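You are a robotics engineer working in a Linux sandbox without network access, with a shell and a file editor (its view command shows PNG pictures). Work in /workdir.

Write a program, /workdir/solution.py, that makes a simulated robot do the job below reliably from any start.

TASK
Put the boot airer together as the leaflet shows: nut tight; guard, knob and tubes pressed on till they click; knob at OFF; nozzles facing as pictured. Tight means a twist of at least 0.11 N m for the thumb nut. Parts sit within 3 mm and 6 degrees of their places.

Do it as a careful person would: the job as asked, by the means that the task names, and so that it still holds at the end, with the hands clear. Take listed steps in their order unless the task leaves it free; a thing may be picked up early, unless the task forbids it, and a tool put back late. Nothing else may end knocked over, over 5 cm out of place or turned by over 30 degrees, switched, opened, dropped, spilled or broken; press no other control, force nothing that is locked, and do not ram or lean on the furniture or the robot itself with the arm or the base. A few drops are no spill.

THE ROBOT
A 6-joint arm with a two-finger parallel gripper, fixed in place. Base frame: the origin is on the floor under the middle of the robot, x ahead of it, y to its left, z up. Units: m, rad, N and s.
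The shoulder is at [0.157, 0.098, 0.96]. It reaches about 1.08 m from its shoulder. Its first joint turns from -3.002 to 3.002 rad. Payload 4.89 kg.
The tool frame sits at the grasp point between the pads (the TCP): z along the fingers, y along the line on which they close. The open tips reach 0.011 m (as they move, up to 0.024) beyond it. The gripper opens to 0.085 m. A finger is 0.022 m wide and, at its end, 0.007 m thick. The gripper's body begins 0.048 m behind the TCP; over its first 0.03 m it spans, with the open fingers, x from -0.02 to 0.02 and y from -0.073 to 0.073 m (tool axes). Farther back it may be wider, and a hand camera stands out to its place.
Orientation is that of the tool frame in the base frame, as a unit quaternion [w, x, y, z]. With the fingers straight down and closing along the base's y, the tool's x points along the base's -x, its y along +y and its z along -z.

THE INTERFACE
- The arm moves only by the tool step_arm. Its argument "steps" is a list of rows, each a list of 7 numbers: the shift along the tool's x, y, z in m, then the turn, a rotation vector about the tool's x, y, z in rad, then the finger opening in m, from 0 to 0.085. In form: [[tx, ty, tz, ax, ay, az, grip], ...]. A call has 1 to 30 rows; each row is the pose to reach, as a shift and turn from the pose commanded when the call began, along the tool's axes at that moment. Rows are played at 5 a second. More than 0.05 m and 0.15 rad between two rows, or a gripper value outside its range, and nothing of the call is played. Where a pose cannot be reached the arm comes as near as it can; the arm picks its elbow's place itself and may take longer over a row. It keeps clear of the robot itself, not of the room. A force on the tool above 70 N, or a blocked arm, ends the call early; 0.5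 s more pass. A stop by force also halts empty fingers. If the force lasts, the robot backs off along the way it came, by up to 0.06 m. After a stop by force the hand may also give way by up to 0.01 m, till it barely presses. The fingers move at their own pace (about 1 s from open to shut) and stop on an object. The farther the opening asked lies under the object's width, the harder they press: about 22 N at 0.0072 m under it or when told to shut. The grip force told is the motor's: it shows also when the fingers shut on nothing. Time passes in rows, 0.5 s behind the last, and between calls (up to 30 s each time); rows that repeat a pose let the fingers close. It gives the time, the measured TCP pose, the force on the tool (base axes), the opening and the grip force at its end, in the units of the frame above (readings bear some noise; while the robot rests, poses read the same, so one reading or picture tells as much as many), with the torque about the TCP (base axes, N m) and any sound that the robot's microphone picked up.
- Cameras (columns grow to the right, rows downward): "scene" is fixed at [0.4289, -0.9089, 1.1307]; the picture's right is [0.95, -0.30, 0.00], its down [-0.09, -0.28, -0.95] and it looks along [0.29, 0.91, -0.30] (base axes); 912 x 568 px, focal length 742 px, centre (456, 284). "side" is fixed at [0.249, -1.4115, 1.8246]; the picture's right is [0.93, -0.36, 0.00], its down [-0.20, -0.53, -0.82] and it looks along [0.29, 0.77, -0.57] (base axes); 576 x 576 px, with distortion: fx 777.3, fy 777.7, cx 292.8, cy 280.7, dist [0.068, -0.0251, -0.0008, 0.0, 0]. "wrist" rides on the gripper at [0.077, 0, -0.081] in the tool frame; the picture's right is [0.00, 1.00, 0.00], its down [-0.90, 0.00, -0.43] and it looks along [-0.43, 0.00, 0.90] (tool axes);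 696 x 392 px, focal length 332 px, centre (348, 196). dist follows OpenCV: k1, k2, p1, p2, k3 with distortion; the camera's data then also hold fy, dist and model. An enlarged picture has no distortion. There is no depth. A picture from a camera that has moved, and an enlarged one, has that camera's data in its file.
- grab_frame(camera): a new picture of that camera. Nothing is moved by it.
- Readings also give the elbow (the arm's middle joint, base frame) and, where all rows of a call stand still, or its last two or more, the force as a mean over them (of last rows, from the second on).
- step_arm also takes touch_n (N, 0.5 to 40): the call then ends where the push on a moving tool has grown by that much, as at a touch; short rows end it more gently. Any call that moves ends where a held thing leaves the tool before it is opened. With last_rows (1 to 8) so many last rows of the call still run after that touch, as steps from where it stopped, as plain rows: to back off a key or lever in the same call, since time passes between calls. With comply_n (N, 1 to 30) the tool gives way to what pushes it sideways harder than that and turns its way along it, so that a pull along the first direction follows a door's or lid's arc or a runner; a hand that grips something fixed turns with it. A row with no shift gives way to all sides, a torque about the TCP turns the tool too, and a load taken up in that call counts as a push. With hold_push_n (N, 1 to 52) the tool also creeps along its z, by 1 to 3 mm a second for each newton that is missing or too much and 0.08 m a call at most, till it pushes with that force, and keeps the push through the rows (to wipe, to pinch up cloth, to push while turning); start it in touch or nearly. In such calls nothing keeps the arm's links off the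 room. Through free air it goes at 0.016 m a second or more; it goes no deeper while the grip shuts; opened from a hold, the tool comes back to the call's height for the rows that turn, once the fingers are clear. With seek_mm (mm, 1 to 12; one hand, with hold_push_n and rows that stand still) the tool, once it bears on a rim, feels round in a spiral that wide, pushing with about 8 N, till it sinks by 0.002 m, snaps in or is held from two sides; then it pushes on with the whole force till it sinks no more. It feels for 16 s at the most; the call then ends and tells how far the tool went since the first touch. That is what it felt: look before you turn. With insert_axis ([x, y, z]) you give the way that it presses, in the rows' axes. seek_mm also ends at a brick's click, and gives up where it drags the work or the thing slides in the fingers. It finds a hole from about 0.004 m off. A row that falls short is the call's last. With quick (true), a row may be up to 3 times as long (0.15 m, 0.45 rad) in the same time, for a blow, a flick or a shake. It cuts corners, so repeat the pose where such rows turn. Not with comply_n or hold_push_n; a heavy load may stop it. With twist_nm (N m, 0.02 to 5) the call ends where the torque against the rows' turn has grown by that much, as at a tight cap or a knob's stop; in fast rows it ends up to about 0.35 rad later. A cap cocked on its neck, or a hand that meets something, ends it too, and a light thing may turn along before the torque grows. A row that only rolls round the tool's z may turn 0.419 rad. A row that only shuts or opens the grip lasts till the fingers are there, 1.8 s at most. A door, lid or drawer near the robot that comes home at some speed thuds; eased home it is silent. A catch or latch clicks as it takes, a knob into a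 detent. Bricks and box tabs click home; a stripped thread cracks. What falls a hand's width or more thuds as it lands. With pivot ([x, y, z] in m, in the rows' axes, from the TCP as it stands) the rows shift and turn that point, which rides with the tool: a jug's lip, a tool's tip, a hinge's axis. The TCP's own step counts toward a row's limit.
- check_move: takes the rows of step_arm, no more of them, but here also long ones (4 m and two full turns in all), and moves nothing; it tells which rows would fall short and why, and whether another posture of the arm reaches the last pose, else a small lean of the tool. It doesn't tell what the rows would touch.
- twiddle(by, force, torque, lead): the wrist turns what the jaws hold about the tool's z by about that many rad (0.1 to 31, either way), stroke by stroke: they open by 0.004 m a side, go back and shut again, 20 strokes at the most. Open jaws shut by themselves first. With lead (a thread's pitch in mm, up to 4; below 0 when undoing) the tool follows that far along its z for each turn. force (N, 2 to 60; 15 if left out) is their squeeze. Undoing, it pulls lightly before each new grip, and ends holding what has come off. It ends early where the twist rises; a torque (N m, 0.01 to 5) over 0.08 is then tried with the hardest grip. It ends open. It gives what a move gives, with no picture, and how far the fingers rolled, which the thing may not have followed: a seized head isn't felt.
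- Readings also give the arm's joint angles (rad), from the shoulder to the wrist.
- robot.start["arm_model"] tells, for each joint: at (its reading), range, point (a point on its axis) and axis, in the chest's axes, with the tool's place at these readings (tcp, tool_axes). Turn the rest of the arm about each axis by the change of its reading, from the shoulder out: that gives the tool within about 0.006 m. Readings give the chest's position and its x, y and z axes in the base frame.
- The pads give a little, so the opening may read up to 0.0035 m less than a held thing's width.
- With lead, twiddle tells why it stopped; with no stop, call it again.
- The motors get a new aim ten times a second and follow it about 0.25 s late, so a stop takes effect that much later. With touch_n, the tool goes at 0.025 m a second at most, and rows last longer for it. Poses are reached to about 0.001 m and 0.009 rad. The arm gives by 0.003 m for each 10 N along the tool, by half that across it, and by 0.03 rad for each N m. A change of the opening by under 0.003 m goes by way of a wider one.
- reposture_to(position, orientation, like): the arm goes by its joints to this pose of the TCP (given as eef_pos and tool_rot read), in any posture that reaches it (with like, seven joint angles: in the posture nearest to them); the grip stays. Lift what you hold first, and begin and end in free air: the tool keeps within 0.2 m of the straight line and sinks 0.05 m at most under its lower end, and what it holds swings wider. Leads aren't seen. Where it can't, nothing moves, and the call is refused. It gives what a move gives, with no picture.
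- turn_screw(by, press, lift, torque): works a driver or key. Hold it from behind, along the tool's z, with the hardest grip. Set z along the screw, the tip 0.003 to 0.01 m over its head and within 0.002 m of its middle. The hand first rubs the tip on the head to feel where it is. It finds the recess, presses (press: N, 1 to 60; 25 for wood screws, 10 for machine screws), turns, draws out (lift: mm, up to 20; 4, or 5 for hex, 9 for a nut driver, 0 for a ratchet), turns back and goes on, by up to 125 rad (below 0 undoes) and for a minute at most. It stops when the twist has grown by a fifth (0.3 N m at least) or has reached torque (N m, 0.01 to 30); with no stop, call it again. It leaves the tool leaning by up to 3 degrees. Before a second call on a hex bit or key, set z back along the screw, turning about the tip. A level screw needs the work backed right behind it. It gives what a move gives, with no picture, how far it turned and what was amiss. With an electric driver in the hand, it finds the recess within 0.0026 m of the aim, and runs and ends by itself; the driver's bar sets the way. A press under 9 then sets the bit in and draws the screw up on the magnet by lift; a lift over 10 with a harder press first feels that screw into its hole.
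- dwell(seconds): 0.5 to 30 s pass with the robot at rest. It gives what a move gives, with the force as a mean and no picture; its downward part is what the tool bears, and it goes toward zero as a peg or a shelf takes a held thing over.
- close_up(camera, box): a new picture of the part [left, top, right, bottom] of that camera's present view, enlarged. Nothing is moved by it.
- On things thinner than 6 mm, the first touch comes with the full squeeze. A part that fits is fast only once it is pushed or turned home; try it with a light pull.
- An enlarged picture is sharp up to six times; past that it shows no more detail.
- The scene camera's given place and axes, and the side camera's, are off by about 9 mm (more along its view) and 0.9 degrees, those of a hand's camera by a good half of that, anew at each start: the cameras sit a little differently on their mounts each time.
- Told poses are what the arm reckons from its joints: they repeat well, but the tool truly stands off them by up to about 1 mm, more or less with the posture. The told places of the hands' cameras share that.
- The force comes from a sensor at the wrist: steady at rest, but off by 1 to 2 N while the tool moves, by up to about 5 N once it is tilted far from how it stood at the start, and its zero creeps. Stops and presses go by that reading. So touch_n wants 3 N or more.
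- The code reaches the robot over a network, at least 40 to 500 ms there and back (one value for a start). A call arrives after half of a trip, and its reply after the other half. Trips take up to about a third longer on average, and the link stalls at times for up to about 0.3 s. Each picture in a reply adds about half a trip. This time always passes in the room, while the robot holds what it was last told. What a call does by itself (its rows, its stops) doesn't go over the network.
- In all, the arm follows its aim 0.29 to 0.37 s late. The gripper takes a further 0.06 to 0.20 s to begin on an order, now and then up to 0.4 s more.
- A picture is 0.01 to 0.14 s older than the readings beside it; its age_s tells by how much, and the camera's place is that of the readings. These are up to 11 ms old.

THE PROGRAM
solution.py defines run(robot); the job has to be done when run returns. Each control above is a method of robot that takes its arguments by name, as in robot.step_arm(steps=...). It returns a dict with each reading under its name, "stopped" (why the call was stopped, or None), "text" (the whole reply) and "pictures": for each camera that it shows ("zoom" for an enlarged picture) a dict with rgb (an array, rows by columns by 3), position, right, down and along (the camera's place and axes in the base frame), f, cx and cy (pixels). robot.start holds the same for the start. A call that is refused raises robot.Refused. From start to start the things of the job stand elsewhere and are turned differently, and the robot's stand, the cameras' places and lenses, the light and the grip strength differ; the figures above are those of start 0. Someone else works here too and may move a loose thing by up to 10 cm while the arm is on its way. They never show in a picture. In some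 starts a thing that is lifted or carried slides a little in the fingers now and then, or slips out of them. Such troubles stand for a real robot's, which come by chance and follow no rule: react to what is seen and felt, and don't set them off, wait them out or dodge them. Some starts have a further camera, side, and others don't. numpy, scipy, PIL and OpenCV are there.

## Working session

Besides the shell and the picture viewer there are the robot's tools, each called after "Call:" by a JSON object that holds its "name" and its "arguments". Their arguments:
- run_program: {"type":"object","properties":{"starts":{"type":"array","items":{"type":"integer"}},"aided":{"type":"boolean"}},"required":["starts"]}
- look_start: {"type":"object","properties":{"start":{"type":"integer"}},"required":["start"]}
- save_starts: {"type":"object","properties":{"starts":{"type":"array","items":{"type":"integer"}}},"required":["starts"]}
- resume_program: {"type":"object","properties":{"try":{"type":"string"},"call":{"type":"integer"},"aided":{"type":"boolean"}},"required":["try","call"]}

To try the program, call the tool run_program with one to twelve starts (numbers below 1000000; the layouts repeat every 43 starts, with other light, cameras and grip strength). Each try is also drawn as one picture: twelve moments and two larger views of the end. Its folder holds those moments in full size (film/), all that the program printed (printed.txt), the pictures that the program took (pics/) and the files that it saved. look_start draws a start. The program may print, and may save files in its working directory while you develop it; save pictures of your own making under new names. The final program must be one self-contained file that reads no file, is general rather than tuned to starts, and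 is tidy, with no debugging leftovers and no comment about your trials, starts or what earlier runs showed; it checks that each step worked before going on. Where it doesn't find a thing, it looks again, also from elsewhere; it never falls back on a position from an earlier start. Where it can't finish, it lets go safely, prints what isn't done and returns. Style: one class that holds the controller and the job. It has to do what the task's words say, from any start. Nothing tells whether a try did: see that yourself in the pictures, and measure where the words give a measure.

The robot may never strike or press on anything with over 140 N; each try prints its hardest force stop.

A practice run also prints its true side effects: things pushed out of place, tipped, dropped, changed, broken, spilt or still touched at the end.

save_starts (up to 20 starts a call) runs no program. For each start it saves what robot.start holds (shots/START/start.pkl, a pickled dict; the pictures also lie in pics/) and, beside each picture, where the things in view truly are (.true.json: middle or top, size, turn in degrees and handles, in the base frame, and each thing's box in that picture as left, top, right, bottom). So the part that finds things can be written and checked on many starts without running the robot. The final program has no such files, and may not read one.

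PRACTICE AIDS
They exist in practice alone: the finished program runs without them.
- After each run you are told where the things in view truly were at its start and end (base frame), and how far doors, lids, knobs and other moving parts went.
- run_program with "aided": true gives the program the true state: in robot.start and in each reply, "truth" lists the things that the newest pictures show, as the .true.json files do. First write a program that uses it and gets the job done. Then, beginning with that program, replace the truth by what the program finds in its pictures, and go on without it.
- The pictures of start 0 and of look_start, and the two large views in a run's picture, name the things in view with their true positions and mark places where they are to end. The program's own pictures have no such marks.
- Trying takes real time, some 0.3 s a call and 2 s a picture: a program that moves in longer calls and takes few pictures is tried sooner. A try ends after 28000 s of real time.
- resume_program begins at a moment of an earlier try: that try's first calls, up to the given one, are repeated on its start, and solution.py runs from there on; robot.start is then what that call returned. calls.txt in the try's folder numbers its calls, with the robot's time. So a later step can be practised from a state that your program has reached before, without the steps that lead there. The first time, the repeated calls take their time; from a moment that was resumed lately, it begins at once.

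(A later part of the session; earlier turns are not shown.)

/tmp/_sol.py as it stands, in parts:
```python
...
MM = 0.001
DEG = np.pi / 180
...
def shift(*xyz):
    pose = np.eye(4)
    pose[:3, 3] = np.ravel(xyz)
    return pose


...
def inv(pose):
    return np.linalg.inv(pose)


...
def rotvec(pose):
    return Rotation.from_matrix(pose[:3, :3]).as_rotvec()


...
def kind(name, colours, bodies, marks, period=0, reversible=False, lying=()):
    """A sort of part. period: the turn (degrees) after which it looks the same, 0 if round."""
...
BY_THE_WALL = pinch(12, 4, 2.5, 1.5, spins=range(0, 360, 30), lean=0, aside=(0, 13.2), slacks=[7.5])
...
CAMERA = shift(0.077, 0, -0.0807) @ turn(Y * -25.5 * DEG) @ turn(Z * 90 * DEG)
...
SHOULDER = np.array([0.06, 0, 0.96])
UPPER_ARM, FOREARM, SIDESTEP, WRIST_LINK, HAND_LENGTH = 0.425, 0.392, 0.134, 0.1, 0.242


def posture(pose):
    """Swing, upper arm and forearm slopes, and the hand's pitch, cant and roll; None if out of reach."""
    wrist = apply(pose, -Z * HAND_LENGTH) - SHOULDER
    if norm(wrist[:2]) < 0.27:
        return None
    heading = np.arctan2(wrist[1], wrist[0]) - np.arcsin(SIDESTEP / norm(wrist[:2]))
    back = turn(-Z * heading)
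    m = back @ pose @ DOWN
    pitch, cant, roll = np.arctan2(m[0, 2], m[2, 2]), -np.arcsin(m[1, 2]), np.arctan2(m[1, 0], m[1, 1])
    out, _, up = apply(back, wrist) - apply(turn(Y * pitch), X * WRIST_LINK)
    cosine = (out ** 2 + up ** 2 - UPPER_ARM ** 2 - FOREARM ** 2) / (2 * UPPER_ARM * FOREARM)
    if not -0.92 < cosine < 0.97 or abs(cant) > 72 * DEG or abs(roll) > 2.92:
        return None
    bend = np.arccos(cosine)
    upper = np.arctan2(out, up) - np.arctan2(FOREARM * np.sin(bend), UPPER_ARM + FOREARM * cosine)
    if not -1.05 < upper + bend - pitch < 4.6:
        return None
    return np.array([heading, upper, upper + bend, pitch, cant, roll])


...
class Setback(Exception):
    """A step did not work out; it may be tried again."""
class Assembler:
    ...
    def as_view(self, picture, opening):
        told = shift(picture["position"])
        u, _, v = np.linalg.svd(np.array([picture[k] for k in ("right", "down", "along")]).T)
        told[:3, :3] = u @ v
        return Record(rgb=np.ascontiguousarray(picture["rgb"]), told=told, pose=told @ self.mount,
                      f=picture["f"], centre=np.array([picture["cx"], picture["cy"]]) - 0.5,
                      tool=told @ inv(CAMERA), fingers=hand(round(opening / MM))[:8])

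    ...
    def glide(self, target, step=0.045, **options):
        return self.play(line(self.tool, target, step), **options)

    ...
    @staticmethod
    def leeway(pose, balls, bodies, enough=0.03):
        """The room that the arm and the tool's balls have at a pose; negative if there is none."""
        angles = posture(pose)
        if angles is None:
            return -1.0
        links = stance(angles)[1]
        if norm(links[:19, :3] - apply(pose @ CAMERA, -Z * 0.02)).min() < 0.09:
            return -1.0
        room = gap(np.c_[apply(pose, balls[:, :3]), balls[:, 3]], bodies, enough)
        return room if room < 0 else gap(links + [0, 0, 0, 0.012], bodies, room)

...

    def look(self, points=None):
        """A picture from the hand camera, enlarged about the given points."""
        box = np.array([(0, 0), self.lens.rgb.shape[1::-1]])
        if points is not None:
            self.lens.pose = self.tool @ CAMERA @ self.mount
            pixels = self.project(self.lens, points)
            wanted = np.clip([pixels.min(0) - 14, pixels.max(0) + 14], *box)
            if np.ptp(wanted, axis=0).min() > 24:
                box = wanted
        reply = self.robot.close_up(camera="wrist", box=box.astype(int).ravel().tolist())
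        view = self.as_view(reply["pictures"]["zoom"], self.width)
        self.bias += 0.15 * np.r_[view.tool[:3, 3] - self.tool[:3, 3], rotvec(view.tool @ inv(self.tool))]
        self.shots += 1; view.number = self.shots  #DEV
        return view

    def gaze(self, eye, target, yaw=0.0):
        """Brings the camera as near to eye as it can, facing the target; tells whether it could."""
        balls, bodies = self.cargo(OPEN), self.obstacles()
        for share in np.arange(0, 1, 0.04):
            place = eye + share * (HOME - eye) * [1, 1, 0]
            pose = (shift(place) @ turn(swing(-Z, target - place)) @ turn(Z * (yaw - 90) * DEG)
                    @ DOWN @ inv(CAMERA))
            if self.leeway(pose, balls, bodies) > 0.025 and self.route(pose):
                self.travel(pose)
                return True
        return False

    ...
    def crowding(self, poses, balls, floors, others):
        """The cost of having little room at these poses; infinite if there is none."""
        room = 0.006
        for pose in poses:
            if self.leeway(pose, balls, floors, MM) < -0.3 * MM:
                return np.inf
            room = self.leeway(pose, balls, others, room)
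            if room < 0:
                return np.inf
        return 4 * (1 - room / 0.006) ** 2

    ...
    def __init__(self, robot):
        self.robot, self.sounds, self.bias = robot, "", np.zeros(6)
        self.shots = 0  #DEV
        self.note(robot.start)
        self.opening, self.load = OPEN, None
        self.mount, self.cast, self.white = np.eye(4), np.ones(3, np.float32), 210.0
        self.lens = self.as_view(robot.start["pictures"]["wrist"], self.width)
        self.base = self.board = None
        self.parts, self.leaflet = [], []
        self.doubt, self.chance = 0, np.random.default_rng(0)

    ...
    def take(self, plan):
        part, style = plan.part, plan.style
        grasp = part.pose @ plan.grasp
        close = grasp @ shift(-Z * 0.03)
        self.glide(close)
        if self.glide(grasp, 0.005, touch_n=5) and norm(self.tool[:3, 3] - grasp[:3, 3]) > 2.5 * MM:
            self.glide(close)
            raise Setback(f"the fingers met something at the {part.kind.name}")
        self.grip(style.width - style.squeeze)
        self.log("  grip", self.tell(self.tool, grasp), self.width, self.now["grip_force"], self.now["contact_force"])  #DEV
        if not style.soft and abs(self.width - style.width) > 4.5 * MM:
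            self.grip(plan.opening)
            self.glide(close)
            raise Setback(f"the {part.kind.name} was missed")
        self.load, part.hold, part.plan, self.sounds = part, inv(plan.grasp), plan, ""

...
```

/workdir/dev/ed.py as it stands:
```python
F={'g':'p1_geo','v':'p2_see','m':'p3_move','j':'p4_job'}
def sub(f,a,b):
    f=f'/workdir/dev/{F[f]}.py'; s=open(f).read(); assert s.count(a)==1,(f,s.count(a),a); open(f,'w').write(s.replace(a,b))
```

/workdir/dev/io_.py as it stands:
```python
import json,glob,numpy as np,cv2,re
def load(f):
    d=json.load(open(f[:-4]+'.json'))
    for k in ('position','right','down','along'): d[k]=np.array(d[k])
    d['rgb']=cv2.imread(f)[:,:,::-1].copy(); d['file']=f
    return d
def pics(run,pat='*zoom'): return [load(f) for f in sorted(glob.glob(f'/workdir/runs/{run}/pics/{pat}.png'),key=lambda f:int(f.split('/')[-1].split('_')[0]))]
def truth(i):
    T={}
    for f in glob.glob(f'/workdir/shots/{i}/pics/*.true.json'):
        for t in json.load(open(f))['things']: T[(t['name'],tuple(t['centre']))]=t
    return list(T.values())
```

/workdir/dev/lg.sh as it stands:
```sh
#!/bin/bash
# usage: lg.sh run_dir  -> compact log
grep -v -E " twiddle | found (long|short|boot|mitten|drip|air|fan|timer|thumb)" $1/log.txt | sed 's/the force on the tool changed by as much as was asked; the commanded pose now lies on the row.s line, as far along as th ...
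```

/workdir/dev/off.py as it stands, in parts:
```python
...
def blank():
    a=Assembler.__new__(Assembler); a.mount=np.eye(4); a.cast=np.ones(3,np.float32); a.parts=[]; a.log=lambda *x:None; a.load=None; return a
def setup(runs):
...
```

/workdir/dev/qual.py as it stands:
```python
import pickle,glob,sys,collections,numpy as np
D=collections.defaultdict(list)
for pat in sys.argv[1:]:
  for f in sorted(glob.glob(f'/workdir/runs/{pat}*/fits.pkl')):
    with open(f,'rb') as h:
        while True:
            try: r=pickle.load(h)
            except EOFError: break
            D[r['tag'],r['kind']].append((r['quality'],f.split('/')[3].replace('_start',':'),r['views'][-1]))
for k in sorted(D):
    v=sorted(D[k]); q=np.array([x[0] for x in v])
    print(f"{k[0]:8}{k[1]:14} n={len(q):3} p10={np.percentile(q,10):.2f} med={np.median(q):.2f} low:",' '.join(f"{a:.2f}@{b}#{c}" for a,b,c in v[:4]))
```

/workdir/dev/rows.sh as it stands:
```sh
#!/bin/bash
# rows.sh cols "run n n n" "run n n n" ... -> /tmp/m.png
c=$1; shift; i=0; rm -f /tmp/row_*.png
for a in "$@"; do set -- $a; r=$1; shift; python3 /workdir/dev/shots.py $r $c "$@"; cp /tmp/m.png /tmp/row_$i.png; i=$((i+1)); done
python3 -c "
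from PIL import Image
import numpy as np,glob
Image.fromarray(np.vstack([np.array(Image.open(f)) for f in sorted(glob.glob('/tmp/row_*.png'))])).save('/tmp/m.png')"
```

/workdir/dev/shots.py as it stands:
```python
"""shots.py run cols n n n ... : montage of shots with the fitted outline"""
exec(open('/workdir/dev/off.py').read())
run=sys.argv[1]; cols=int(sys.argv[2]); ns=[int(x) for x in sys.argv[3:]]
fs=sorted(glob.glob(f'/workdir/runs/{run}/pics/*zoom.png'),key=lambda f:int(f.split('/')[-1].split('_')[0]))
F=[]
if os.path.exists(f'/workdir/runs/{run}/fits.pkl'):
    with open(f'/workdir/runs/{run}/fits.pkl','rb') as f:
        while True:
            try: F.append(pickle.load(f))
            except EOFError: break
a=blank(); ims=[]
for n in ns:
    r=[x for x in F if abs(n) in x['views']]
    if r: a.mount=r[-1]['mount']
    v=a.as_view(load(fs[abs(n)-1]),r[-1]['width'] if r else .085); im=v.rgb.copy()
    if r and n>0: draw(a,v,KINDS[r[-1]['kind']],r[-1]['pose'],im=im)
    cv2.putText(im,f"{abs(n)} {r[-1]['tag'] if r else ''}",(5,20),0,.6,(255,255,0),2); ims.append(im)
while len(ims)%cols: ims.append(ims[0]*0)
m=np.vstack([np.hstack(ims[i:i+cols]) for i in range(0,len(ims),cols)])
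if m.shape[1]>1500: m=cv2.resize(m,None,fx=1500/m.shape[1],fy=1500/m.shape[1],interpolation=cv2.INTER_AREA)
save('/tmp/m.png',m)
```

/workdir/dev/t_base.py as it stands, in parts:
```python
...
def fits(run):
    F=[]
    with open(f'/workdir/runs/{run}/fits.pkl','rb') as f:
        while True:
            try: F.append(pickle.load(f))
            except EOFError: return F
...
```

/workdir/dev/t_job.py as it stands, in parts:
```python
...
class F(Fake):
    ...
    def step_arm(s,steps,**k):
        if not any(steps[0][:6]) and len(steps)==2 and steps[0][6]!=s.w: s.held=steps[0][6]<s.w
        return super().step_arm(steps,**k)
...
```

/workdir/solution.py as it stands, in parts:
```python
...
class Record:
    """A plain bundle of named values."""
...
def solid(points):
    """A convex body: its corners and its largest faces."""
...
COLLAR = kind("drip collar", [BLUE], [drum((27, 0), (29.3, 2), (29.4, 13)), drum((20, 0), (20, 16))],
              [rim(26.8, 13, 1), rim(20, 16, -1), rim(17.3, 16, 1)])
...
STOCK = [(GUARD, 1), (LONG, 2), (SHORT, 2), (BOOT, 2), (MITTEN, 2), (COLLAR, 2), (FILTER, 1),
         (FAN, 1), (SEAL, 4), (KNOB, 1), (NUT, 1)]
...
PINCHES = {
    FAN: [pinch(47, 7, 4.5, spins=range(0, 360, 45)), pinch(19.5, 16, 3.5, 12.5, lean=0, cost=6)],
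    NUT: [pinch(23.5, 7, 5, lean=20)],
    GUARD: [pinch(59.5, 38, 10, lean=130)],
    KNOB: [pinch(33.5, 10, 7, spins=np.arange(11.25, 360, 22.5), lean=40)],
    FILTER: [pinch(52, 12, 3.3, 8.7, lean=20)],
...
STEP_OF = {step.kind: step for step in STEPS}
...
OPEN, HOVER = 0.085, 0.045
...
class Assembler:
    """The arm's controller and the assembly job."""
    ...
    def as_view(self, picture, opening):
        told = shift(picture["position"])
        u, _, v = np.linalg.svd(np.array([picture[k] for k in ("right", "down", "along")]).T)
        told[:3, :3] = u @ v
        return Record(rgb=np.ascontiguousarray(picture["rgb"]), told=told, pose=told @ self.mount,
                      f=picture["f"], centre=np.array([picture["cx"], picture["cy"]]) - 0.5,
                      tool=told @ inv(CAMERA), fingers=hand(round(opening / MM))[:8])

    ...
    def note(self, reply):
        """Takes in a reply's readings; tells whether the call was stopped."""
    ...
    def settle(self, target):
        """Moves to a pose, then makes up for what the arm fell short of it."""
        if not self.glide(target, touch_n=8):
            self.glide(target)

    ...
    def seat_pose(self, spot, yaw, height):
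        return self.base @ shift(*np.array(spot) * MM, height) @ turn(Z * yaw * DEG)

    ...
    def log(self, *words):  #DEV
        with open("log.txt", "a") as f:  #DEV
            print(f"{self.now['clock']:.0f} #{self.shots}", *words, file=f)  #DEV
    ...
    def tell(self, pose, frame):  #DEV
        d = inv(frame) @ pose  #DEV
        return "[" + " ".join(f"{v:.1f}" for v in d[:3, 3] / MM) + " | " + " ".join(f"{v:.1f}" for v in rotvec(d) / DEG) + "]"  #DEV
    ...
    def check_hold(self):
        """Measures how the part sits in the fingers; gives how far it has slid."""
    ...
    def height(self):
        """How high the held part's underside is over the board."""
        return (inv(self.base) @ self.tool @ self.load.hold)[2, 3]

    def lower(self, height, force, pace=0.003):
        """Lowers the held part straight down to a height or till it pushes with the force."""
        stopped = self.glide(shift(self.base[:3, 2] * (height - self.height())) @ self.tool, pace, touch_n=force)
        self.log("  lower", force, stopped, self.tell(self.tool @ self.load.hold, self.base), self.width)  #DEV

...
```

```bash
cd /workdir; export OMP_NUM_THREADS=1; mkdir -p dev/v5; cp dev/p[1-4]_*.py dev/v5/; cat > /tmp/e.py <<'E'
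exec(open('/workdir/dev/ed.py').read())
# 1 camera shift
sub('v',"tool=told @ inv(CAMERA),","tool=told @ inv(self.camera),")
sub('m',"self.lens.pose = self.tool @ CAMERA @ self.mount","self.lens.pose = self.tool @ self.camera @ self.mount")
sub('m','''        self.bias += 0.15 * np.r_[view.tool[:3, 3] - self.tool[:3, 3], rotvec(view.tool @ inv(self.tool))]
''','''        self.reconcile(view)
''')
sub('m','''    def look(self, points=None):''','''    def reconcile(self, view):
        """Brings the arm's readings and the camera's told place into line; the arm's height is kept."""
        *aside, above = view.tool[:3, 3] - self.tool[:3, 3]
        self.bias += 0.15 * np.r_[aside, 0, rotvec(view.tool @ inv(self.tool))]
        self.camera = self.camera @ shift(0.2 * Z * above * view.told[2, 2])

    def look(self, points=None):''')
sub('j','''        self.mount, self.cast, self.white = np.eye(4), np.ones(3, np.float32), 210.0
''','''        self.camera, self.mount = CAMERA, np.eye(4)
        self.cast, self.white = np.ones(3, np.float32), 210.0
''')
sub('j','''            raise Setback(f"the fingers met something at the {part.kind.name}")
''','''            raise Setback(f"the fingers met something at the {part.kind.name}")
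        if style is BY_THE_WALL and self.doubt > 1 and self.glide(grasp @ shift(Z * 5 * MM), MM, touch_n=3):
            self.glide(self.tool @ shift(-Z * 1.3 * MM))
''')
# 2 limits
sub('g','''def posture(pose):
    """Swing, upper arm and forearm slopes, and the hand's pitch, cant and roll; None if out of reach."""
''','''def posture(pose, spare=0.0):
    """Swing, upper arm and forearm slopes, and the hand's pitch, cant and roll; None if out of reach.

    spare: how much of the usual margin to the joints' limits has to remain, from 0 to 1.
    """
''')
sub('g','''    if not -0.92 < cosine < 0.97 or abs(cant) > 72 * DEG or abs(roll) > 2.92:
''','''    if np.any([cosine, -cosine, abs(cant), abs(roll)] > LIMITS - spare * MARGINS):
''')
sub('g','''0.425, 0.392, 0.134, 0.1, 0.242
''','''0.425, 0.392, 0.134, 0.1, 0.242
# The elbow's stretch and fold (cosines), the hand's cant and roll.
LIMITS, MARGINS = np.array([0.978, 0.93, 78 * DEG, 3.03]), np.array([0.009, 0.01, 7 * DEG, 0.12])
''')
sub('m','''    def leeway(pose, balls, bodies, enough=0.03):''','''    def leeway(pose, balls, bodies, enough=0.03, spare=0.0):''')
sub('m','''        angles = posture(pose)
        if angles is None:''','''        angles = posture(pose, spare)
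        if angles is None:''')
sub('m',".min() < 0.09:",".min() < 0.085 + 0.006 * spare:")
sub('m',"if self.leeway(pose, balls, bodies) > 0.025 and","if self.leeway(pose, balls, bodies, spare=1) > 0.025 and")
sub('m',"if self.leeway(pose, balls, floors, MM) < -0.3 * MM:","if self.leeway(pose, balls, floors, MM, spare=1) < -0.3 * MM:")
E
python3 /tmp/e.py; sed -i 's/a.mount=np.eye(4); a.cast/a.mount=np.eye(4); a.camera=CAMERA; a.cast/' dev/off.py; grep -n "close_up" runs/022_start29/calls.txt | sed -n '92p;93p'; grep -n "close_up" runs/022_start29/calls.txt | tail -8;  bash dev/lg.sh runs/022_start29 | tail -32 | cut -c1-150
```

```text
334:334 692.7 s close_up
339:339 698.1 s close_up
521:521 965.0 s close_up
526:526 970.4 s close_up
531:531 975.8 s close_up
537:537 984.2 s close_up
539:539 990.1 s close_up
541:541 991.9 s close_up
547:547 1004.0 s close_up
553:553 1012.6 s close_up
916 #134   inspect 1.0 [-0.3 0.5 -0.0 | 0.1 -0.2 -0.5] [-150.8 -391.9 -0.0 | 0.1 -0.2 -2.0]
916 #134 plan mitten nozzle 1.3 (0, 0.0, 0, 32) ((-20, 128), 90)
918 #135   inspect 0.98 [-0.4 -0.1 -0.1 | -0.1 0.3 0.2] [-151.4 -392.1 -0.1 | -0.0 0.3 -1.8]
924 #135   grip [-0.6 -0.3 0.2 | 0.1 0.1 -0.2] 0.0182 24.8 [0.5, 1.7, 0.1]
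932 #136   hold 0.96 [1.7 -0.0 -0.3 | -0.3 -0.1 0.2] 0.0182
937 #136     stopped in row 10: touch None [0.8, 0.4, 1.2]
937 #136   lower 5 True [-20.0 127.4 122.7 | -0.2 -0.0 90.3] 0.0182
940 #137   seated 1.0 [0.2 0.3 0.4 | 0.1 -1.0 0.4]
940 #137 plan boot nozzle 12.0 (3, -90.0, 60, 75) ((50, -62), 0)
948 #138   inspect 0.8 [0.6 0.6 -1.0 | 0.2 0.8 0.7] [-180.9 -475.7 8.7 | -49.9 -101.3 92.9]
948 #138 plan boot nozzle 12.0 (3, -90.0, 60, 75) ((50, -62), 0)
949 #139   inspect 0.8 [-0.1 -0.0 0.1 | 0.6 0.3 -0.6] [-180.9 -475.9 8.8 | -49.2 -100.7 92.8]
955 #139   grip [-0.1 0.1 -0.3 | 0.1 -0.1 0.1] 0.0611 24.6 [-1.5, 2.3, 1.2]
965 #140   hold 0.77 [-1.3 0.6 0.1 | -0.7 1.7 -0.7] 0.0611
969 #140     stopped in row 5: touch None [-0.6, 4.5, -0.2]
969 #140   lower 5 True [50.5 -61.6 182.2 | -0.1 -0.1 0.0] 0.0611
970 #141   hold 0.8 [0.1 -0.1 0.1 | 0.4 0.0 0.3] 0.0611
975 #141     stopped in row 5: touch None [-1.3, 4.7, 0.2]
975 #141   lower 5 True [50.7 -61.4 181.5 | 0.3 -0.3 0.1] 0.0611
976 #142   hold 0.8 [0.5 -0.4 -0.1 | -0.3 -0.0 -0.0] 0.0611
981 #142     stopped in row 10: touch None [-1.1, 4.5, 2.2]
981 #142   lower 5 True [50.1 -60.6 167.2 | 0.1 0.2 -0.1] 0.0611
984 #143   seated 0.99 [-0.5 1.5 -0.7 | 0.3 1.3 0.0]
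984 #143 plan boot nozzle 0.2 (0, 0.0, 0, 44) ((50, 62), 0)
990 #144   inspect 0.97 [-1.5 0.5 -0.7 | 0.0 1.7 -0.2] [-48.3 436.5 -0.7 | -0.5 1.6 39.1]
990 #144 plan boot nozzle 0.2 (0, 0.0, 0, 44) ((50, 62), 0)
992 #145   inspect 0.96 [-0.4 0.1 -1.1 | 0.3 1.4 0.1] [-48.1 436.8 -1.1 | -0.2 1.4 39.2]
998 #145   grip [-0.0 0.1 -0.2 | -0.2 -0.0 0.0] 0.03 25.3 [0.5, 0.8, 0.6]
1004 #146   hold 0.95 [-0.7 0.2 0.9 | 0.4 0.8 -0.4] 0.03
1009 #146     stopped in row 10: touch None [0.8, 1.4, 0.9]
1009 #146   lower 5 True [50.0 62.1 166.4 | 0.1 0.0 0.3] 0.03
1012 #147   seated 0.99 [-0.3 0.1 -1.3 | -0.0 1.2 0.2]
```

```bash
cd /workdir; cat > dev/x_head.py <<'E'


def restore(robot, run, shot):
    import pickle
    F = []
    with open(f'/workdir/runs/{run}/fits.pkl', 'rb') as f:
        while True:
            try: F.append(pickle.load(f))
            except EOFError: break
    r = [f for f in F if f['views'][-1] == shot][-1]
    K = {k.name: k for k, _ in STOCK}
    first = pickle.load(open('/workdir/shots/0/start.pkl', 'rb'))
    a = Assembler.__new__(Assembler)
    a.robot, a.sounds, a.shots, a.camera, a.doubt, a.chance = robot, "", 0, CAMERA, 0, np.random.default_rng(0)
    for k in 'base board mount cast white bias'.split(): setattr(a, k, r[k])
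    a.leaflet = [solid(p) for p in r['leaflet']]
    a.parts = [Record(kind=K[n], pose=p, seat=s, shifted=False) for n, p, s in r['parts']]
    a.load = None
    a.note(robot.dwell(seconds=0.5))
    a.lens = a.as_view(robot.grab_frame(camera="wrist")["pictures"]["wrist"], a.width)
    a.opening = OPEN
    if r['tag'] == 'hold':
        kind = K[r['kind']]; st = min(PINCHES[kind], key=lambda s: abs(s.width - a.width))
        a.load = [p for p in a.parts if p.kind is kind and not p.seat][-1]
        a.load.hold = inv(r['tool']) @ r['pose']; a.load.plan = Record(style=st, opening=st.width + .014)
        a.opening = st.width - st.squeeze
    return a
E
cat > /tmp/x.py <<'E'


def run(robot):
    a = restore(robot, '022_start29', 92)
    step, spot = STEP_OF[COLLAR], (50, 62)
    over = lambda o, h: shift(np.array([*o, 0]) * MM) @ a.seat_pose(spot, 0, h) @ inv(a.load.hold)
    for o in [(0, 0), (1, 0), (-1, 0), (0, 1.2), (0, -1)]:
        a.check_hold()
        a.settle(over(o, step.mouth + 3 * MM))
        a.note(robot.dwell(seconds=0.5))
        f0, t0 = np.array(a.now['contact_force']), np.array(a.now['ft_torque'])
        a.lower(0.175, 3, 0.002)
        p = a.tool
        for d in (0.6, 0.6, 0.6):
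            a.note(robot.step_arm(steps=[[0, 0, d * MM, 0, 0, 0, a.opening]] * 4))
            a.log(o, a.tell(a.tool, p), (a.now['contact_force'] - f0).round(1), (a.now['ft_torque'] - t0).round(3))
        a.glide(over(o, step.hover))
    a.check_hold()
    a.settle(over((1, -1), step.mouth + 1 * MM))
    r = robot.step_arm(steps=[[0, 0, 0, 0, 0, 0, a.opening]] * 2, hold_push_n=5, seek_mm=3, insert_axis=(-a.tool[2, :3]).tolist())
    a.note(r); a.log(r['text']); a.log(a.tell(a.tool @ a.load.hold, a.base))
    a.check_hold()
    print(open('log.txt').read())
E
cat dev/p[0-9]_*.py dev/x_head.py /tmp/x.py > solution.py; python3 -m py_compile solution.py
```

```text
(no output)
```

Call:
{"name": "resume_program", "arguments": {"try": "022_start29", "call": 334}}

```text
start 29: the program ran to its end; ended at 765 s after 52 calls; force stops 0; side effects: bd dish0 is still touched; bd tube1 is still touched; picture: runs/025_start29/film.png
truly, at the start (base frame, m): heater base middle [0.775, 0.035, 0.793], turned -90.0 degrees; fan wheel middle [0.523, 0.104, 0.759], turned 74.0 degrees; air filter middle [0.611, -0.132, 0.758], turned 100.0 degrees; seal ring middle [0.563, 0.345, 0.761], turned -90.0 degrees; boot nozzle middle [0.717, 0.463, 0.779], turned -50.0 degrees; drip collar middle [0.54, 0.432, 0.758], turned 152.0 degrees; seal ring middle [0.563, -0.275, 0.761], turned -90.0 degrees; boot nozzle middle [0.58, -0.47, 0.757], turned -141.0 degrees; drip collar middle [0.861, -0.315, 0.758], turned 83.0 degrees; seal ring middle [0.563, 0.27, 0.761], turned -90.0 degrees; mitten nozzle middle [0.877, 0.308, 0.789], turned -3.0 degrees; seal ring middle [0.563, -0.2, 0.761], turned -90.0 degrees; mitten nozzle middle [0.624, -0.357, 0.789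], turned -2.0 degrees; thumb nut middle [0.626, 0.333, 0.755], turned 131.0 degrees; fan guard middle [0.587, -0.034, 0.775], turned -5.0 degrees; timer knob middle [0.505, -0.058, 0.756], turned -111.0 degrees
truly, at the end (base frame, m): heater base middle [0.775, 0.035, 0.793], turned -90.0 degrees; fan wheel middle [0.735, 0.075, 0.819], turned 90.0 degrees; air filter middle [0.735, 0.076, 0.855], turned 100.0 degrees; seal ring middle [0.755, -0.092, 0.807], turned -90.0 degrees; boot nozzle middle [0.717, 0.463, 0.779], turned -51.0 degrees; drip collar middle [0.825, 0.097, 0.875], turned 152.0 degrees; seal ring middle [0.825, 0.098, 0.807], turned -90.0 degrees; boot nozzle middle [0.58, -0.47, 0.757], turned -141.0 degrees; drip collar middle [0.825, -0.027, 0.818], turned 74.0 degrees; seal ring middle [0.755, 0.164, 0.807], turned -89.0 degrees; mitten nozzle middle [0.877, 0.308, 0.789], turned -3.0 degrees; seal ring middle [0.825, -0.027, 0.807], turned -90.0 degrees; mitten nozzle middle [0.624, -0.357, 0.789], turned -2.0 degrees; thumb nut middle [0.735, 0.075, 0.834], turned 139.0 degrees; fan guard middle [0.735, 0.075, 0.829], turned -4.0 degrees; timer knob middle [0.729, -0.017, 0.813], turned -90.0 degrees
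he tool got None [0.2, 1.1, 0.8]
710 #2   lower 3 True [52.0 62.0 185.0 | -0.1 -0.2 -0.1] 0.0587
712 #2 (1, 0) [-0.0 0.0 -0.1 | 0.0 0.0 0.0] [ 0.2 -0.1 -0.2] [0.01 0.04 0.01]
713 #2 (1, 0) [0.1 -0.0 0.1 | 0.0 0.0 0.0] [0.5 0.1 2.7] [0.   0.08 0.  ]
715 #2 (1, 0) [0.0 -0.0 0.3 | 0.0 0.0 0.0] [0.4 0.2 4.4] [-0.01  0.06 -0.01]
716 #3   hold 0.79 [-0.5 0.5 -0.3 | -0.1 1.3 0.0] 0.0587
722 #3   lower 3 False [49.5 62.4 175.7 | 0.3 0.2 -0.1] 0.0587
724 #3 (-1, 0) [0.1 -0.3 0.9 | 0.0 -0.0 0.0] [-0.1 -0.1  0.1] [0.01 0.   0.02]
725 #3 (-1, 0) [0.1 -0.3 0.9 | 0.0 -0.0 0.0] [-0.2 -0.3  0.3] [ 0.04 -0.03  0.01]
727 #3 (-1, 0) [0.2 -0.3 2.1 | 0.0 -0.0 0.0] [ 0.5 -0.6  0.1] [0.09 0.07 0.  ]
728 #4   hold 0.79 [0.2 -0.4 0.4 | 0.1 -0.0 -0.0] 0.0587
733 #4     stopped in row 5: the force on the tool changed by as much as was asked; the commanded pose now lies on the row's line, as far along as the tool got None [0.0, 1.0, 0.9]
733 #4   lower 3 True [49.8 63.0 183.8 | -0.1 -0.3 -0.1] 0.0587
735 #4 (0, 1.2) [-0.0 0.0 -0.1 | -0.0 -0.0 0.0] [-0.5 -0.4  0.3] [ 0.03 -0.06  0.01]
736 #4 (0, 1.2) [-0.0 0.1 -0.1 | -0.0 -0.0 0.0] [-0.7 -0.7  2.7] [-0.06 -0.04  0.01]
738 #4 (0, 1.2) [0.0 -0.0 0.0 | -0.0 -0.0 0.0] [-0.3 -1.   2.8] [-0.06  0.    0.  ]
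739 #5   hold 0.8 [-0.1 0.3 0.1 | 0.0 0.1 0.0] 0.0587
744 #5     stopped in row 6: the force on the tool changed by as much as was asked; the commanded pose now lies on the row's line, as far along as the tool got None [0.1, 1.1, 0.3]
744 #5   lower 3 True [49.8 61.6 183.2 | -0.1 -0.2 -0.1] 0.0587
746 #5 (0, -1) [-0.3 0.0 -0.2 | 0.0 -0.0 0.0] [-0.4  0.5  1.9] [ 0.05  0.02 -0.04]
748 #5 (0, -1) [-0.3 0.0 -0.1 | 0.0 -0.0 0.0] [-0.2  0.6  2. ] [ 0.04  0.07 -0.03]
749 #5 (0, -1) [-0.2 0.3 2.0 | -0.1 0.1 0.0] [-0.3  0.  -0.5] [ 0.05  0.   -0.02]
750 #6   hold 0.79 [-0.0 -0.1 -0.3 | -0.0 0.7 0.0] 0.0587
765 #6 clock: 764.7
eef_pos: [0.8255, 0.096, 0.8865]
tool_rot: [0.017, 0.002, 1.0, 0.007]
contact_force: [-1.1, 1.3, 8.4]
mean force: [-0.32, 1.5, 2.59]
ft_torque: [-0.25, 0.15, -0.01]
gripper_width: 0.0587
grip_force: 28.9
joint angles: [-0.054, 0.745, 0.0, 1.211, 1.99, 1.555, -0.051]
elbow: [0.348, -0.0089, 1.2721]
joints allow a turn about the tool's z of: [2.967, -2.967]
the tool went since the first touch: [-0.0015, 0.0017, -0.0686]
chest position: [-0.0001, 0.0001, 0.9601]
chest axes: [[1.0, 0.0, 0.0003], [0.0, 1.0, 0.0], [-0.0003, 0.0, 1.0]]
765 #6 [49.6 62.4 116.2 | 0.4 0.3 -0.2]
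765 #7   hold 0.61 [-0.2 -0.1 -0.5 | 0.2 2.4 0.0] 0.0587
```

```bash
cd /workdir; cat > /tmp/x.py <<'E'


def run(robot):
    a = restore(robot, '022_start29', 92)
    step, spot = STEP_OF[COLLAR], (50, 62)
    over = lambda o, h: shift(np.array([*o, 0]) * MM) @ a.seat_pose(spot, 0, h) @ inv(a.load.hold)
    for o in [(1, 0), (-1.5, 0), (0, 1.5), (0, -1.5), (2, 1), (-2, -1), (1, 1), (0.7, -0.7)]:
        a.check_hold()
        a.settle(over(o, step.mouth + 3 * MM))
        a.lower(0.170, 3, 0.003)
        if a.height() > 0.175:
            r = robot.step_arm(steps=[[0, 0, 0, 0, 0, 0, a.opening]], hold_push_n=4, seek_mm=3, insert_axis=(-a.tool[2, :3]).tolist())
            a.note(r); a.log('SEEK', r.get('the tool went since the first touch'), a.tell(a.tool @ a.load.hold, a.base), r['contact_force'])
        a.glide(shift(Z * (step.hover - a.height())) @ a.tool, 0.02)
    a.check_hold()
    print(''.join(l for l in open('log.txt') if 'changed by as' not in l))
E
cat dev/p[0-9]_*.py dev/x_head.py /tmp/x.py > solution.py; python3 -m py_compile solution.py
```

```text
(no output)
```

Call:
{"name": "resume_program", "arguments": {"try": "022_start29", "call": 334}}

```text
start 29: the program ran to its end; ended at 802 s after 50 calls; force stops 0; side effects: bd dish0 is still touched; picture: runs/026_start29/film.png
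truly, at the start (base frame, m): heater base middle [0.775, 0.035, 0.793], turned -90.0 degrees; fan wheel middle [0.523, 0.104, 0.759], turned 74.0 degrees; air filter middle [0.611, -0.132, 0.758], turned 100.0 degrees; seal ring middle [0.563, 0.345, 0.761], turned -90.0 degrees; boot nozzle middle [0.717, 0.463, 0.779], turned -50.0 degrees; drip collar middle [0.54, 0.432, 0.758], turned 152.0 degrees; seal ring middle [0.563, -0.275, 0.761], turned -90.0 degrees; boot nozzle middle [0.58, -0.47, 0.757], turned -141.0 degrees; drip collar middle [0.861, -0.315, 0.758], turned 83.0 degrees; seal ring middle [0.563, 0.27, 0.761], turned -90.0 degrees; mitten nozzle middle [0.877, 0.308, 0.789], turned -3.0 degrees; seal ring middle [0.563, -0.2, 0.761], turned -90.0 degrees; mitten nozzle middle [0.624, -0.357, 0.789], turned -2.0 degrees; thumb nut middle [0.626, 0.333, 0.755], turned 131.0 degrees; fan guard middle [0.587, -0.034, 0.775], turned -5.0 degrees; timer knob middle [0.505, -0.058, 0.756], turned -111.0 degrees
truly, at the end (base frame, m): heater base middle [0.775, 0.035, 0.793], turned -90.0 degrees; air filter middle [0.735, 0.076, 0.855], turned 100.0 degrees; seal ring middle [0.755, -0.092, 0.807], turned -90.0 degrees; boot nozzle middle [0.717, 0.463, 0.779], turned -51.0 degrees; drip collar middle [0.825, 0.097, 0.957], turned 153.0 degrees; seal ring middle [0.825, 0.098, 0.807], turned -90.0 degrees; boot nozzle middle [0.58, -0.47, 0.757], turned -141.0 degrees; drip collar middle [0.825, -0.027, 0.818], turned 74.0 degrees; seal ring middle [0.755, 0.164, 0.807], turned -89.0 degrees; mitten nozzle middle [0.877, 0.308, 0.789], turned -3.0 degrees; mitten nozzle middle [0.624, -0.357, 0.789], turned -2.0 degrees; fan guard middle [0.735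, 0.075, 0.829], turned -4.0 degrees; timer knob middle [0.729, -0.017, 0.813], turned -90.0 degrees; long tube middle [0.825, -0.027, 0.873], turned -142.0 degrees; long tube middle [0.825, 0.097, 0.873], turned 107.0 degrees; short tube middle [0.755, -0.093, 0.85], turned -144.0 degrees
694 #1   hold 0.78 [0.2 0.0 0.2 | 0.1 -0.1 -0.0] 0.0587
698 #1   lower 3 True [50.8 61.8 184.1 | -0.0 -0.1 0.5] 0.0587
703 #1     stopped in row 1: it sank and bears again, or is held from two sides; the commanded pose is now the measured one None [-0.2, 1.3, 1.4]
703 #1 SEEK [-0.0011, 0.0, -0.0129] [49.7 62.3 170.5 | -0.4 0.5 0.1] [-0.2, 1.3, 1.4]
705 #2   hold 0.79 [-1.0 0.1 -0.2 | 0.2 4.4 0.0] 0.0587
710 #2   lower 3 False [49.1 62.2 170.3 | -0.1 0.2 0.0] 0.0587
711 #3   hold 0.82 [0.6 -0.4 0.1 | -0.0 -0.1 0.0] 0.0587
715 #3   lower 3 True [49.8 63.4 184.1 | -0.1 -0.0 0.0] 0.0587
726 #3 SEEK [-0.0002, -0.0013, -0.0612] [49.3 62.0 122.9 | 0.1 0.5 -0.4] [-0.1, 1.2, 0.2]
727 #4   hold 0.8 [-0.3 0.3 -0.4 | 0.1 1.5 0.0] 0.0587
731 #4   lower 3 True [50.8 60.2 185.6 | -0.2 0.2 -0.1] 0.0587
743 #4 SEEK [-0.0005, 0.0019, -0.0602] [49.2 62.4 124.8 | -0.6 0.3 -0.4] [0.1, 1.1, 0.9]
744 #5   hold 0.82 [-0.4 -0.3 0.3 | 0.2 2.9 0.0] 0.0587
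748 #5   lower 3 True [52.5 62.7 184.9 | 0.3 -0.2 0.0] 0.0587
756 #5     stopped in row 1: it sank and bears again, or is held from two sides; the commanded pose is now the measured one None [-0.1, 1.5, 1.2]
756 #5 SEEK [-0.002, -0.0008, -0.011] [50.0 61.9 174.1 | 0.0 0.9 0.0] [-0.1, 1.5, 1.2]
757 #6   hold 0.82 [-0.8 0.4 -0.0 | 0.3 5.8 0.0] 0.0587
761 #6   lower 3 True [48.3 61.4 184.3 | 0.2 0.2 0.0] 0.0587
773 #6 SEEK [0.0005, 0.001, -0.0607] [48.6 61.4 123.3 | -0.5 0.6 0.1] [-0.4, 1.0, 0.6]
775 #7   hold 0.84 [0.2 -0.4 0.0 | -0.4 -3.2 0.0] 0.0587
779 #7   lower 3 True [51.8 62.9 184.8 | 0.3 -0.0 0.1] 0.0587
784 #7     stopped in row 1: it sank and bears again, or is held from two sides; the commanded pose is now the measured one None [-0.4, 1.7, 1.2]
784 #7 SEEK [-0.0009, -0.0009, -0.0095] [50.9 61.7 175.0 | 0.3 -0.2 0.1] [-0.4, 1.7, 1.2]
785 #8   hold 0.74 [-0.9 0.4 0.2 | 0.6 8.2 -0.0] 0.0587
790 #8   lower 3 True [51.3 60.9 184.6 | 0.3 -0.3 -0.4] 0.0587
800 #8 SEEK [-0.0016, 0.0006, -0.0618] [49.5 62.0 122.4 | 0.6 0.1 0.1] [-0.4, 1.5, 0.8]
802 #9   hold 0.74 [0.1 0.1 -0.2 | -0.0 2.6 0.1] 0.0587
```

```bash
cd /workdir; ls runs | tail -3; grep -v "changed by as" $(ls -d runs/* | tail -1)/log.txt | cut -c1-250
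```

```text
023_start22
025_start29
026_start29
694 #1   hold 0.78 [0.2 0.0 0.2 | 0.1 -0.1 -0.0] 0.0587
698 #1   lower 3 True [50.8 61.8 184.1 | -0.0 -0.1 0.5] 0.0587
703 #1     stopped in row 1: it sank and bears again, or is held from two sides; the commanded pose is now the measured one None [-0.2, 1.3, 1.4]
703 #1 SEEK [-0.0011, 0.0, -0.0129] [49.7 62.3 170.5 | -0.4 0.5 0.1] [-0.2, 1.3, 1.4]
705 #2   hold 0.79 [-1.0 0.1 -0.2 | 0.2 4.4 0.0] 0.0587
710 #2   lower 3 False [49.1 62.2 170.3 | -0.1 0.2 0.0] 0.0587
711 #3   hold 0.82 [0.6 -0.4 0.1 | -0.0 -0.1 0.0] 0.0587
715 #3   lower 3 True [49.8 63.4 184.1 | -0.1 -0.0 0.0] 0.0587
726 #3 SEEK [-0.0002, -0.0013, -0.0612] [49.3 62.0 122.9 | 0.1 0.5 -0.4] [-0.1, 1.2, 0.2]
727 #4   hold 0.8 [-0.3 0.3 -0.4 | 0.1 1.5 0.0] 0.0587
731 #4   lower 3 True [50.8 60.2 185.6 | -0.2 0.2 -0.1] 0.0587
743 #4 SEEK [-0.0005, 0.0019, -0.0602] [49.2 62.4 124.8 | -0.6 0.3 -0.4] [0.1, 1.1, 0.9]
744 #5   hold 0.82 [-0.4 -0.3 0.3 | 0.2 2.9 0.0] 0.0587
748 #5   lower 3 True [52.5 62.7 184.9 | 0.3 -0.2 0.0] 0.0587
756 #5     stopped in row 1: it sank and bears again, or is held from two sides; the commanded pose is now the measured one None [-0.1, 1.5, 1.2]
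756 #5 SEEK [-0.002, -0.0008, -0.011] [50.0 61.9 174.1 | 0.0 0.9 0.0] [-0.1, 1.5, 1.2]
757 #6   hold 0.82 [-0.8 0.4 -0.0 | 0.3 5.8 0.0] 0.0587
761 #6   lower 3 True [48.3 61.4 184.3 | 0.2 0.2 0.0] 0.0587
773 #6 SEEK [0.0005, 0.001, -0.0607] [48.6 61.4 123.3 | -0.5 0.6 0.1] [-0.4, 1.0, 0.6]
775 #7   hold 0.84 [0.2 -0.4 0.0 | -0.4 -3.2 0.0] 0.0587
779 #7   lower 3 True [51.8 62.9 184.8 | 0.3 -0.0 0.1] 0.0587
784 #7     stopped in row 1: it sank and bears again, or is held from two sides; the commanded pose is now the measured one None [-0.4, 1.7, 1.2]
784 #7 SEEK [-0.0009, -0.0009, -0.0095] [50.9 61.7 175.0 | 0.3 -0.2 0.1] [-0.4, 1.7, 1.2]
785 #8   hold 0.74 [-0.9 0.4 0.2 | 0.6 8.2 -0.0] 0.0587
790 #8   lower 3 True [51.3 60.9 184.6 | 0.3 -0.3 -0.4] 0.0587
800 #8 SEEK [-0.0016, 0.0006, -0.0618] [49.5 62.0 122.4 | 0.6 0.1 0.1] [-0.4, 1.5, 0.8]
802 #9   hold 0.74 [0.1 0.1 -0.2 | -0.0 2.6 0.1] 0.0587
```

```bash
cd /workdir; export OMP_NUM_THREADS=1; python3 dev/qual.py 020 021 022 | cut -c1-200
```

```text
clings  seal ring      n=131 p10=0.05 med=0.10 low: 0.03@021:52#41 0.04@021:62#40 0.04@022:20#52 0.04@020:54#54
hold    air filter     n= 61 p10=0.70 med=0.74 low: 0.69@021:44#38 0.69@020:54#39 0.69@020:54#40 0.69@020:54#38
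hold    boot nozzle    n=130 p10=0.93 med=0.99 low: 0.77@022:29#140 0.78@021:61#100 0.80@022:29#141 0.80@022:29#142
hold    drip collar    n=156 p10=0.78 med=0.82 low: 0.72@022:29#104 0.72@022:29#103 0.73@022:29#105 0.74@022:29#87
hold    fan guard      n= 38 p10=0.71 med=0.77 low: 0.67@022:29#27 0.70@022:27#78 0.70@020:8#28 0.71@022:49#27
hold    fan wheel      n= 63 p10=0.25 med=0.80 low: 0.21@022:27#51 0.22@022:27#52 0.23@022:27#54 0.23@022:27#53
hold    long tube      n= 77 p10=0.70 med=0.76 low: 0.64@022:27#126 0.65@022:29#73 0.66@020:8#72 0.67@020:47#149
hold    mitten nozzle  n=102 p10=0.89 med=0.96 low: 0.85@021:44#88 0.86@020:1#192 0.86@020:1#194 0.87@020:1#193
hold    seal ring      n=130 p10=0.77 med=0.81 low: 0.15@022:49#81 0.74@022:29#54 0.76@022:29#59 0.76@022:20#61
hold    short tube     n= 76 p10=0.68 med=0.73 low: 0.55@021:44#62 0.63@020:1#165 0.66@020:8#68 0.66@021:62#59
hold    thumb nut      n= 39 p10=0.76 med=0.81 low: 0.73@022:24#24 0.74@022:24#25 0.75@022:29#23 0.76@020:55#23
hold    timer knob     n= 55 p10=0.79 med=0.86 low: 0.72@022:27#82 0.76@020:5#49 0.77@022:26#31 0.78@020:5#62
inspect air filter     n= 66 p10=0.77 med=0.81 low: 0.74@022:29#33 0.74@020:46#33 0.76@020:46#34 0.76@022:24#36
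inspect boot nozzle    n=128 p10=0.95 med=1.00 low: 0.80@022:29#138 0.80@022:29#139 0.82@021:62#93 0.83@021:43#98
inspect drip collar    n=128 p10=0.82 med=0.96 low: 0.52@020:47#160 0.79@020:8#79 0.79@021:51#80 0.79@021:51#81
inspect fan guard      n= 74 p10=0.78 med=0.91 low: 0.05@020:59#25 0.67@020:54#27 0.69@020:54#26 0.75@020:55#25
inspect fan wheel      n= 79 p10=0.92 med=0.96 low: 0.52@022:28#18 0.71@022:27#50 0.72@022:27#49 0.74@022:27#48
inspect long tube      n=165 p10=0.71 med=0.80 low: 0.59@022:29#71 0.60@022:29#72 0.64@022:21#66 0.64@021:53#76
inspect mitten nozzle  n=134 p10=0.96 med=1.00 low: 0.91@020:45#103 0.92@022:23#87 0.92@022:26#99 0.92@022:26#98
inspect seal ring      n=315 p10=0.94 med=0.98 low: 0.06@020:57#67 0.07@020:57#80 0.84@022:49#93 0.84@022:49#92
inspect short tube     n=171 p10=0.72 med=0.79 low: 0.66@022:26#66 0.68@020:58#57 0.69@020:47#66 0.69@020:54#70
inspect thumb nut      n= 78 p10=0.75 med=0.85 low: 0.48@021:90#22 0.52@022:20#22 0.72@021:50#22 0.72@021:52#22
inspect timer knob     n= 68 p10=0.75 med=0.81 low: 0.69@022:29#30 0.72@022:49#29 0.73@020:54#31 0.73@022:21#30
seated  air filter     n= 37 p10=0.88 med=0.92 low: 0.83@020:5#69 0.83@020:46#36 0.85@021:52#36 0.88@022:25#38
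seated  boot nozzle    n= 61 p10=0.97 med=0.99 low: 0.75@021:53#106 0.83@021:43#103 0.90@022:21#107 0.94@020:55#103
seated  drip collar    n= 86 p10=0.78 med=0.83 low: 0.76@020:47#177 0.76@022:20#96 0.76@022:29#128 0.76@022:49#132
seated  fan guard      n= 42 p10=0.52 med=0.69 low: 0.51@021:50#30 0.51@021:50#31 0.51@021:49#29 0.51@021:49#28
seated  fan wheel      n= 39 p10=0.92 med=0.95 low: 0.07@022:27#56 0.07@022:27#55 0.09@022:27#57 0.91@021:44#20
seated  long tube      n= 64 p10=0.82 med=0.86 low: 0.78@020:8#73 0.79@022:27#127 0.79@020:47#151 0.80@021:51#74
seated  mitten nozzle  n= 64 p10=0.92 med=0.98 low: 0.81@020:57#126 0.86@020:60#89 0.90@022:49#137 0.91@020:55#92
seated  seal ring      n=200 p10=0.85 med=0.90 low: 0.80@022:24#48 0.81@022:26#49 0.81@022:26#51 0.81@020:8#43
seated  short tube     n= 64 p10=0.85 med=0.87 low: 0.67@021:44#63 0.73@020:1#166 0.80@020:47#87 0.82@020:8#69
seated  thumb nut      n= 36 p10=0.84 med=0.90 low: 0.62@022:20#36 0.66@021:90#36 0.71@021:53#24 0.83@021:52#24
seated  timer knob     n= 33 p10=0.93 med=0.96 low: 0.91@022:27#83 0.93@022:24#35 0.93@021:61#32 0.93@020:54#33
```

```bash
cd /workdir; export OMP_NUM_THREADS=1; bash dev/lg.sh runs/022_start49 | grep -B6 -A14 "#81   hold" | cut -c1-170; bash dev/lg.sh runs/022_start28 | grep -A4 "#18   inspect"| cut -c1-170; bash dev/lg.sh runs/021_start90 | grep -B1 -A3 "#22   inspect"| cut -c1-170; bash dev/rows.sh 3 "022_start49 81" "022_start28 18" "021_start90 22"
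```

```text
699 #78 plan seal ring 2.1 (0, 330.0, 0, 20) ((50, 62), 30)
705 #79   inspect 0.95 [-0.3 0.1 -0.7 | -0.2 0.5 0.0] [-108.6 160.0 -0.7 | -0.2 0.5 0.0]
705 #79 plan seal ring 2.1 (0, 330.0, 0, 20) ((50, 62), 30)
708 #80   inspect 0.95 [0.0 -0.1 -0.5 | -0.1 0.4 -0.0] [-108.6 160.0 -0.5 | -0.1 0.4 -0.0]
716 #80   grip [-0.5 -0.2 0.2 | -0.2 -0.0 0.1] 0.0117 19.5 [1.0, 1.1, 0.7]
717 #80     stopped in row 4: touch None [0.6, 1.1, 0.9]
723 #81   hold 0.15 [2.1 -0.0 5.8 | 1.2 6.6 -0.1] 0.0057
726 #81     stopped in row 2: the held thing left the tool None [0.6, 1.1, 1.5]
728 #81     stopped in row 3: touch None [0.4, 1.5, 1.6]
728 #81   lower 5 True [49.6 62.3 83.3 | -0.1 0.2 29.8] 0.0044
730 #81 SETBACK the seal ring slipped from the fingers
769 #91 base 0.57 [-0.1 0.1 0.0 | 0.0 0.0 -0.0]
769 #91 found seal ring 0.65 [33.8 60.8 67.9 | -39.0 -41.2 88.0]
769 #91 plan seal ring 10.9 (2, 15.0, 20, 53) aside
802 #92   inspect 0.84 [-0.0 -0.3 0.5 | 1.6 0.9 -0.0] [33.5 60.4 68.2 | 3.3 -49.9 4.5]
802 #92 plan seal ring 10.9 (2, 15.0, 20, 53) aside
805 #93   inspect 0.84 [0.1 -0.2 -0.6 | -0.5 -0.5 0.0] [34.0 60.3 67.8 | 2.8 -50.4 4.3]
812 #93   grip [-0.1 0.1 -0.8 | 0.1 0.0 0.1] 0.0273 3.0 [2.3, -0.1, 2.8]
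823 #93     stopped in row 12: touch None [-0.8, 1.0, 1.4]
827 #93 plan seal ring 0.8 (0, 30.0, 0, 20) ((50, 62), 330)
830 #94   inspect 1.0 [1.1 -0.3 -3.9 | 0.0 -0.3 0.0] [-168.5 -0.8 -0.3 | -0.0 -0.2 0.0]
72 #18   inspect 0.52 [-0.1 0.0 -1.7 | 0.2 0.4 -0.0] [-148.4 151.7 -1.7 | 0.2 0.4 -0.7]
72 #18 SETBACK the fan wheel is not where it was
101 #28 base 0.56 [-0.0 0.2 0.0 | 0.0 0.0 -0.0]
101 #28 found seal ring 0.92 [-212.1 -310.0 7.8 | 0.1 0.5 0.0]
101 #28 found seal ring 0.91 [-212.1 235.2 7.8 | 0.5 0.7 -0.0]
108 #21 plan thumb nut 0.0 (0, 0.0, 0, 38) ((-40, 40), 0)
110 #22   inspect 0.48 [-0.1 -0.1 -0.6 | -0.8 1.6 0.0] [-247.5 179.9 -0.6 | -0.8 1.6 0.0]
110 #22 SETBACK the thumb nut is not where it was
146 #32 base 0.52 [0.1 0.1 0.0 | 0.0 0.0 -0.1]
146 #32 found seal ring 0.83 [-211.9 -309.8 8.3 | 1.2 0.3 -0.0]
```

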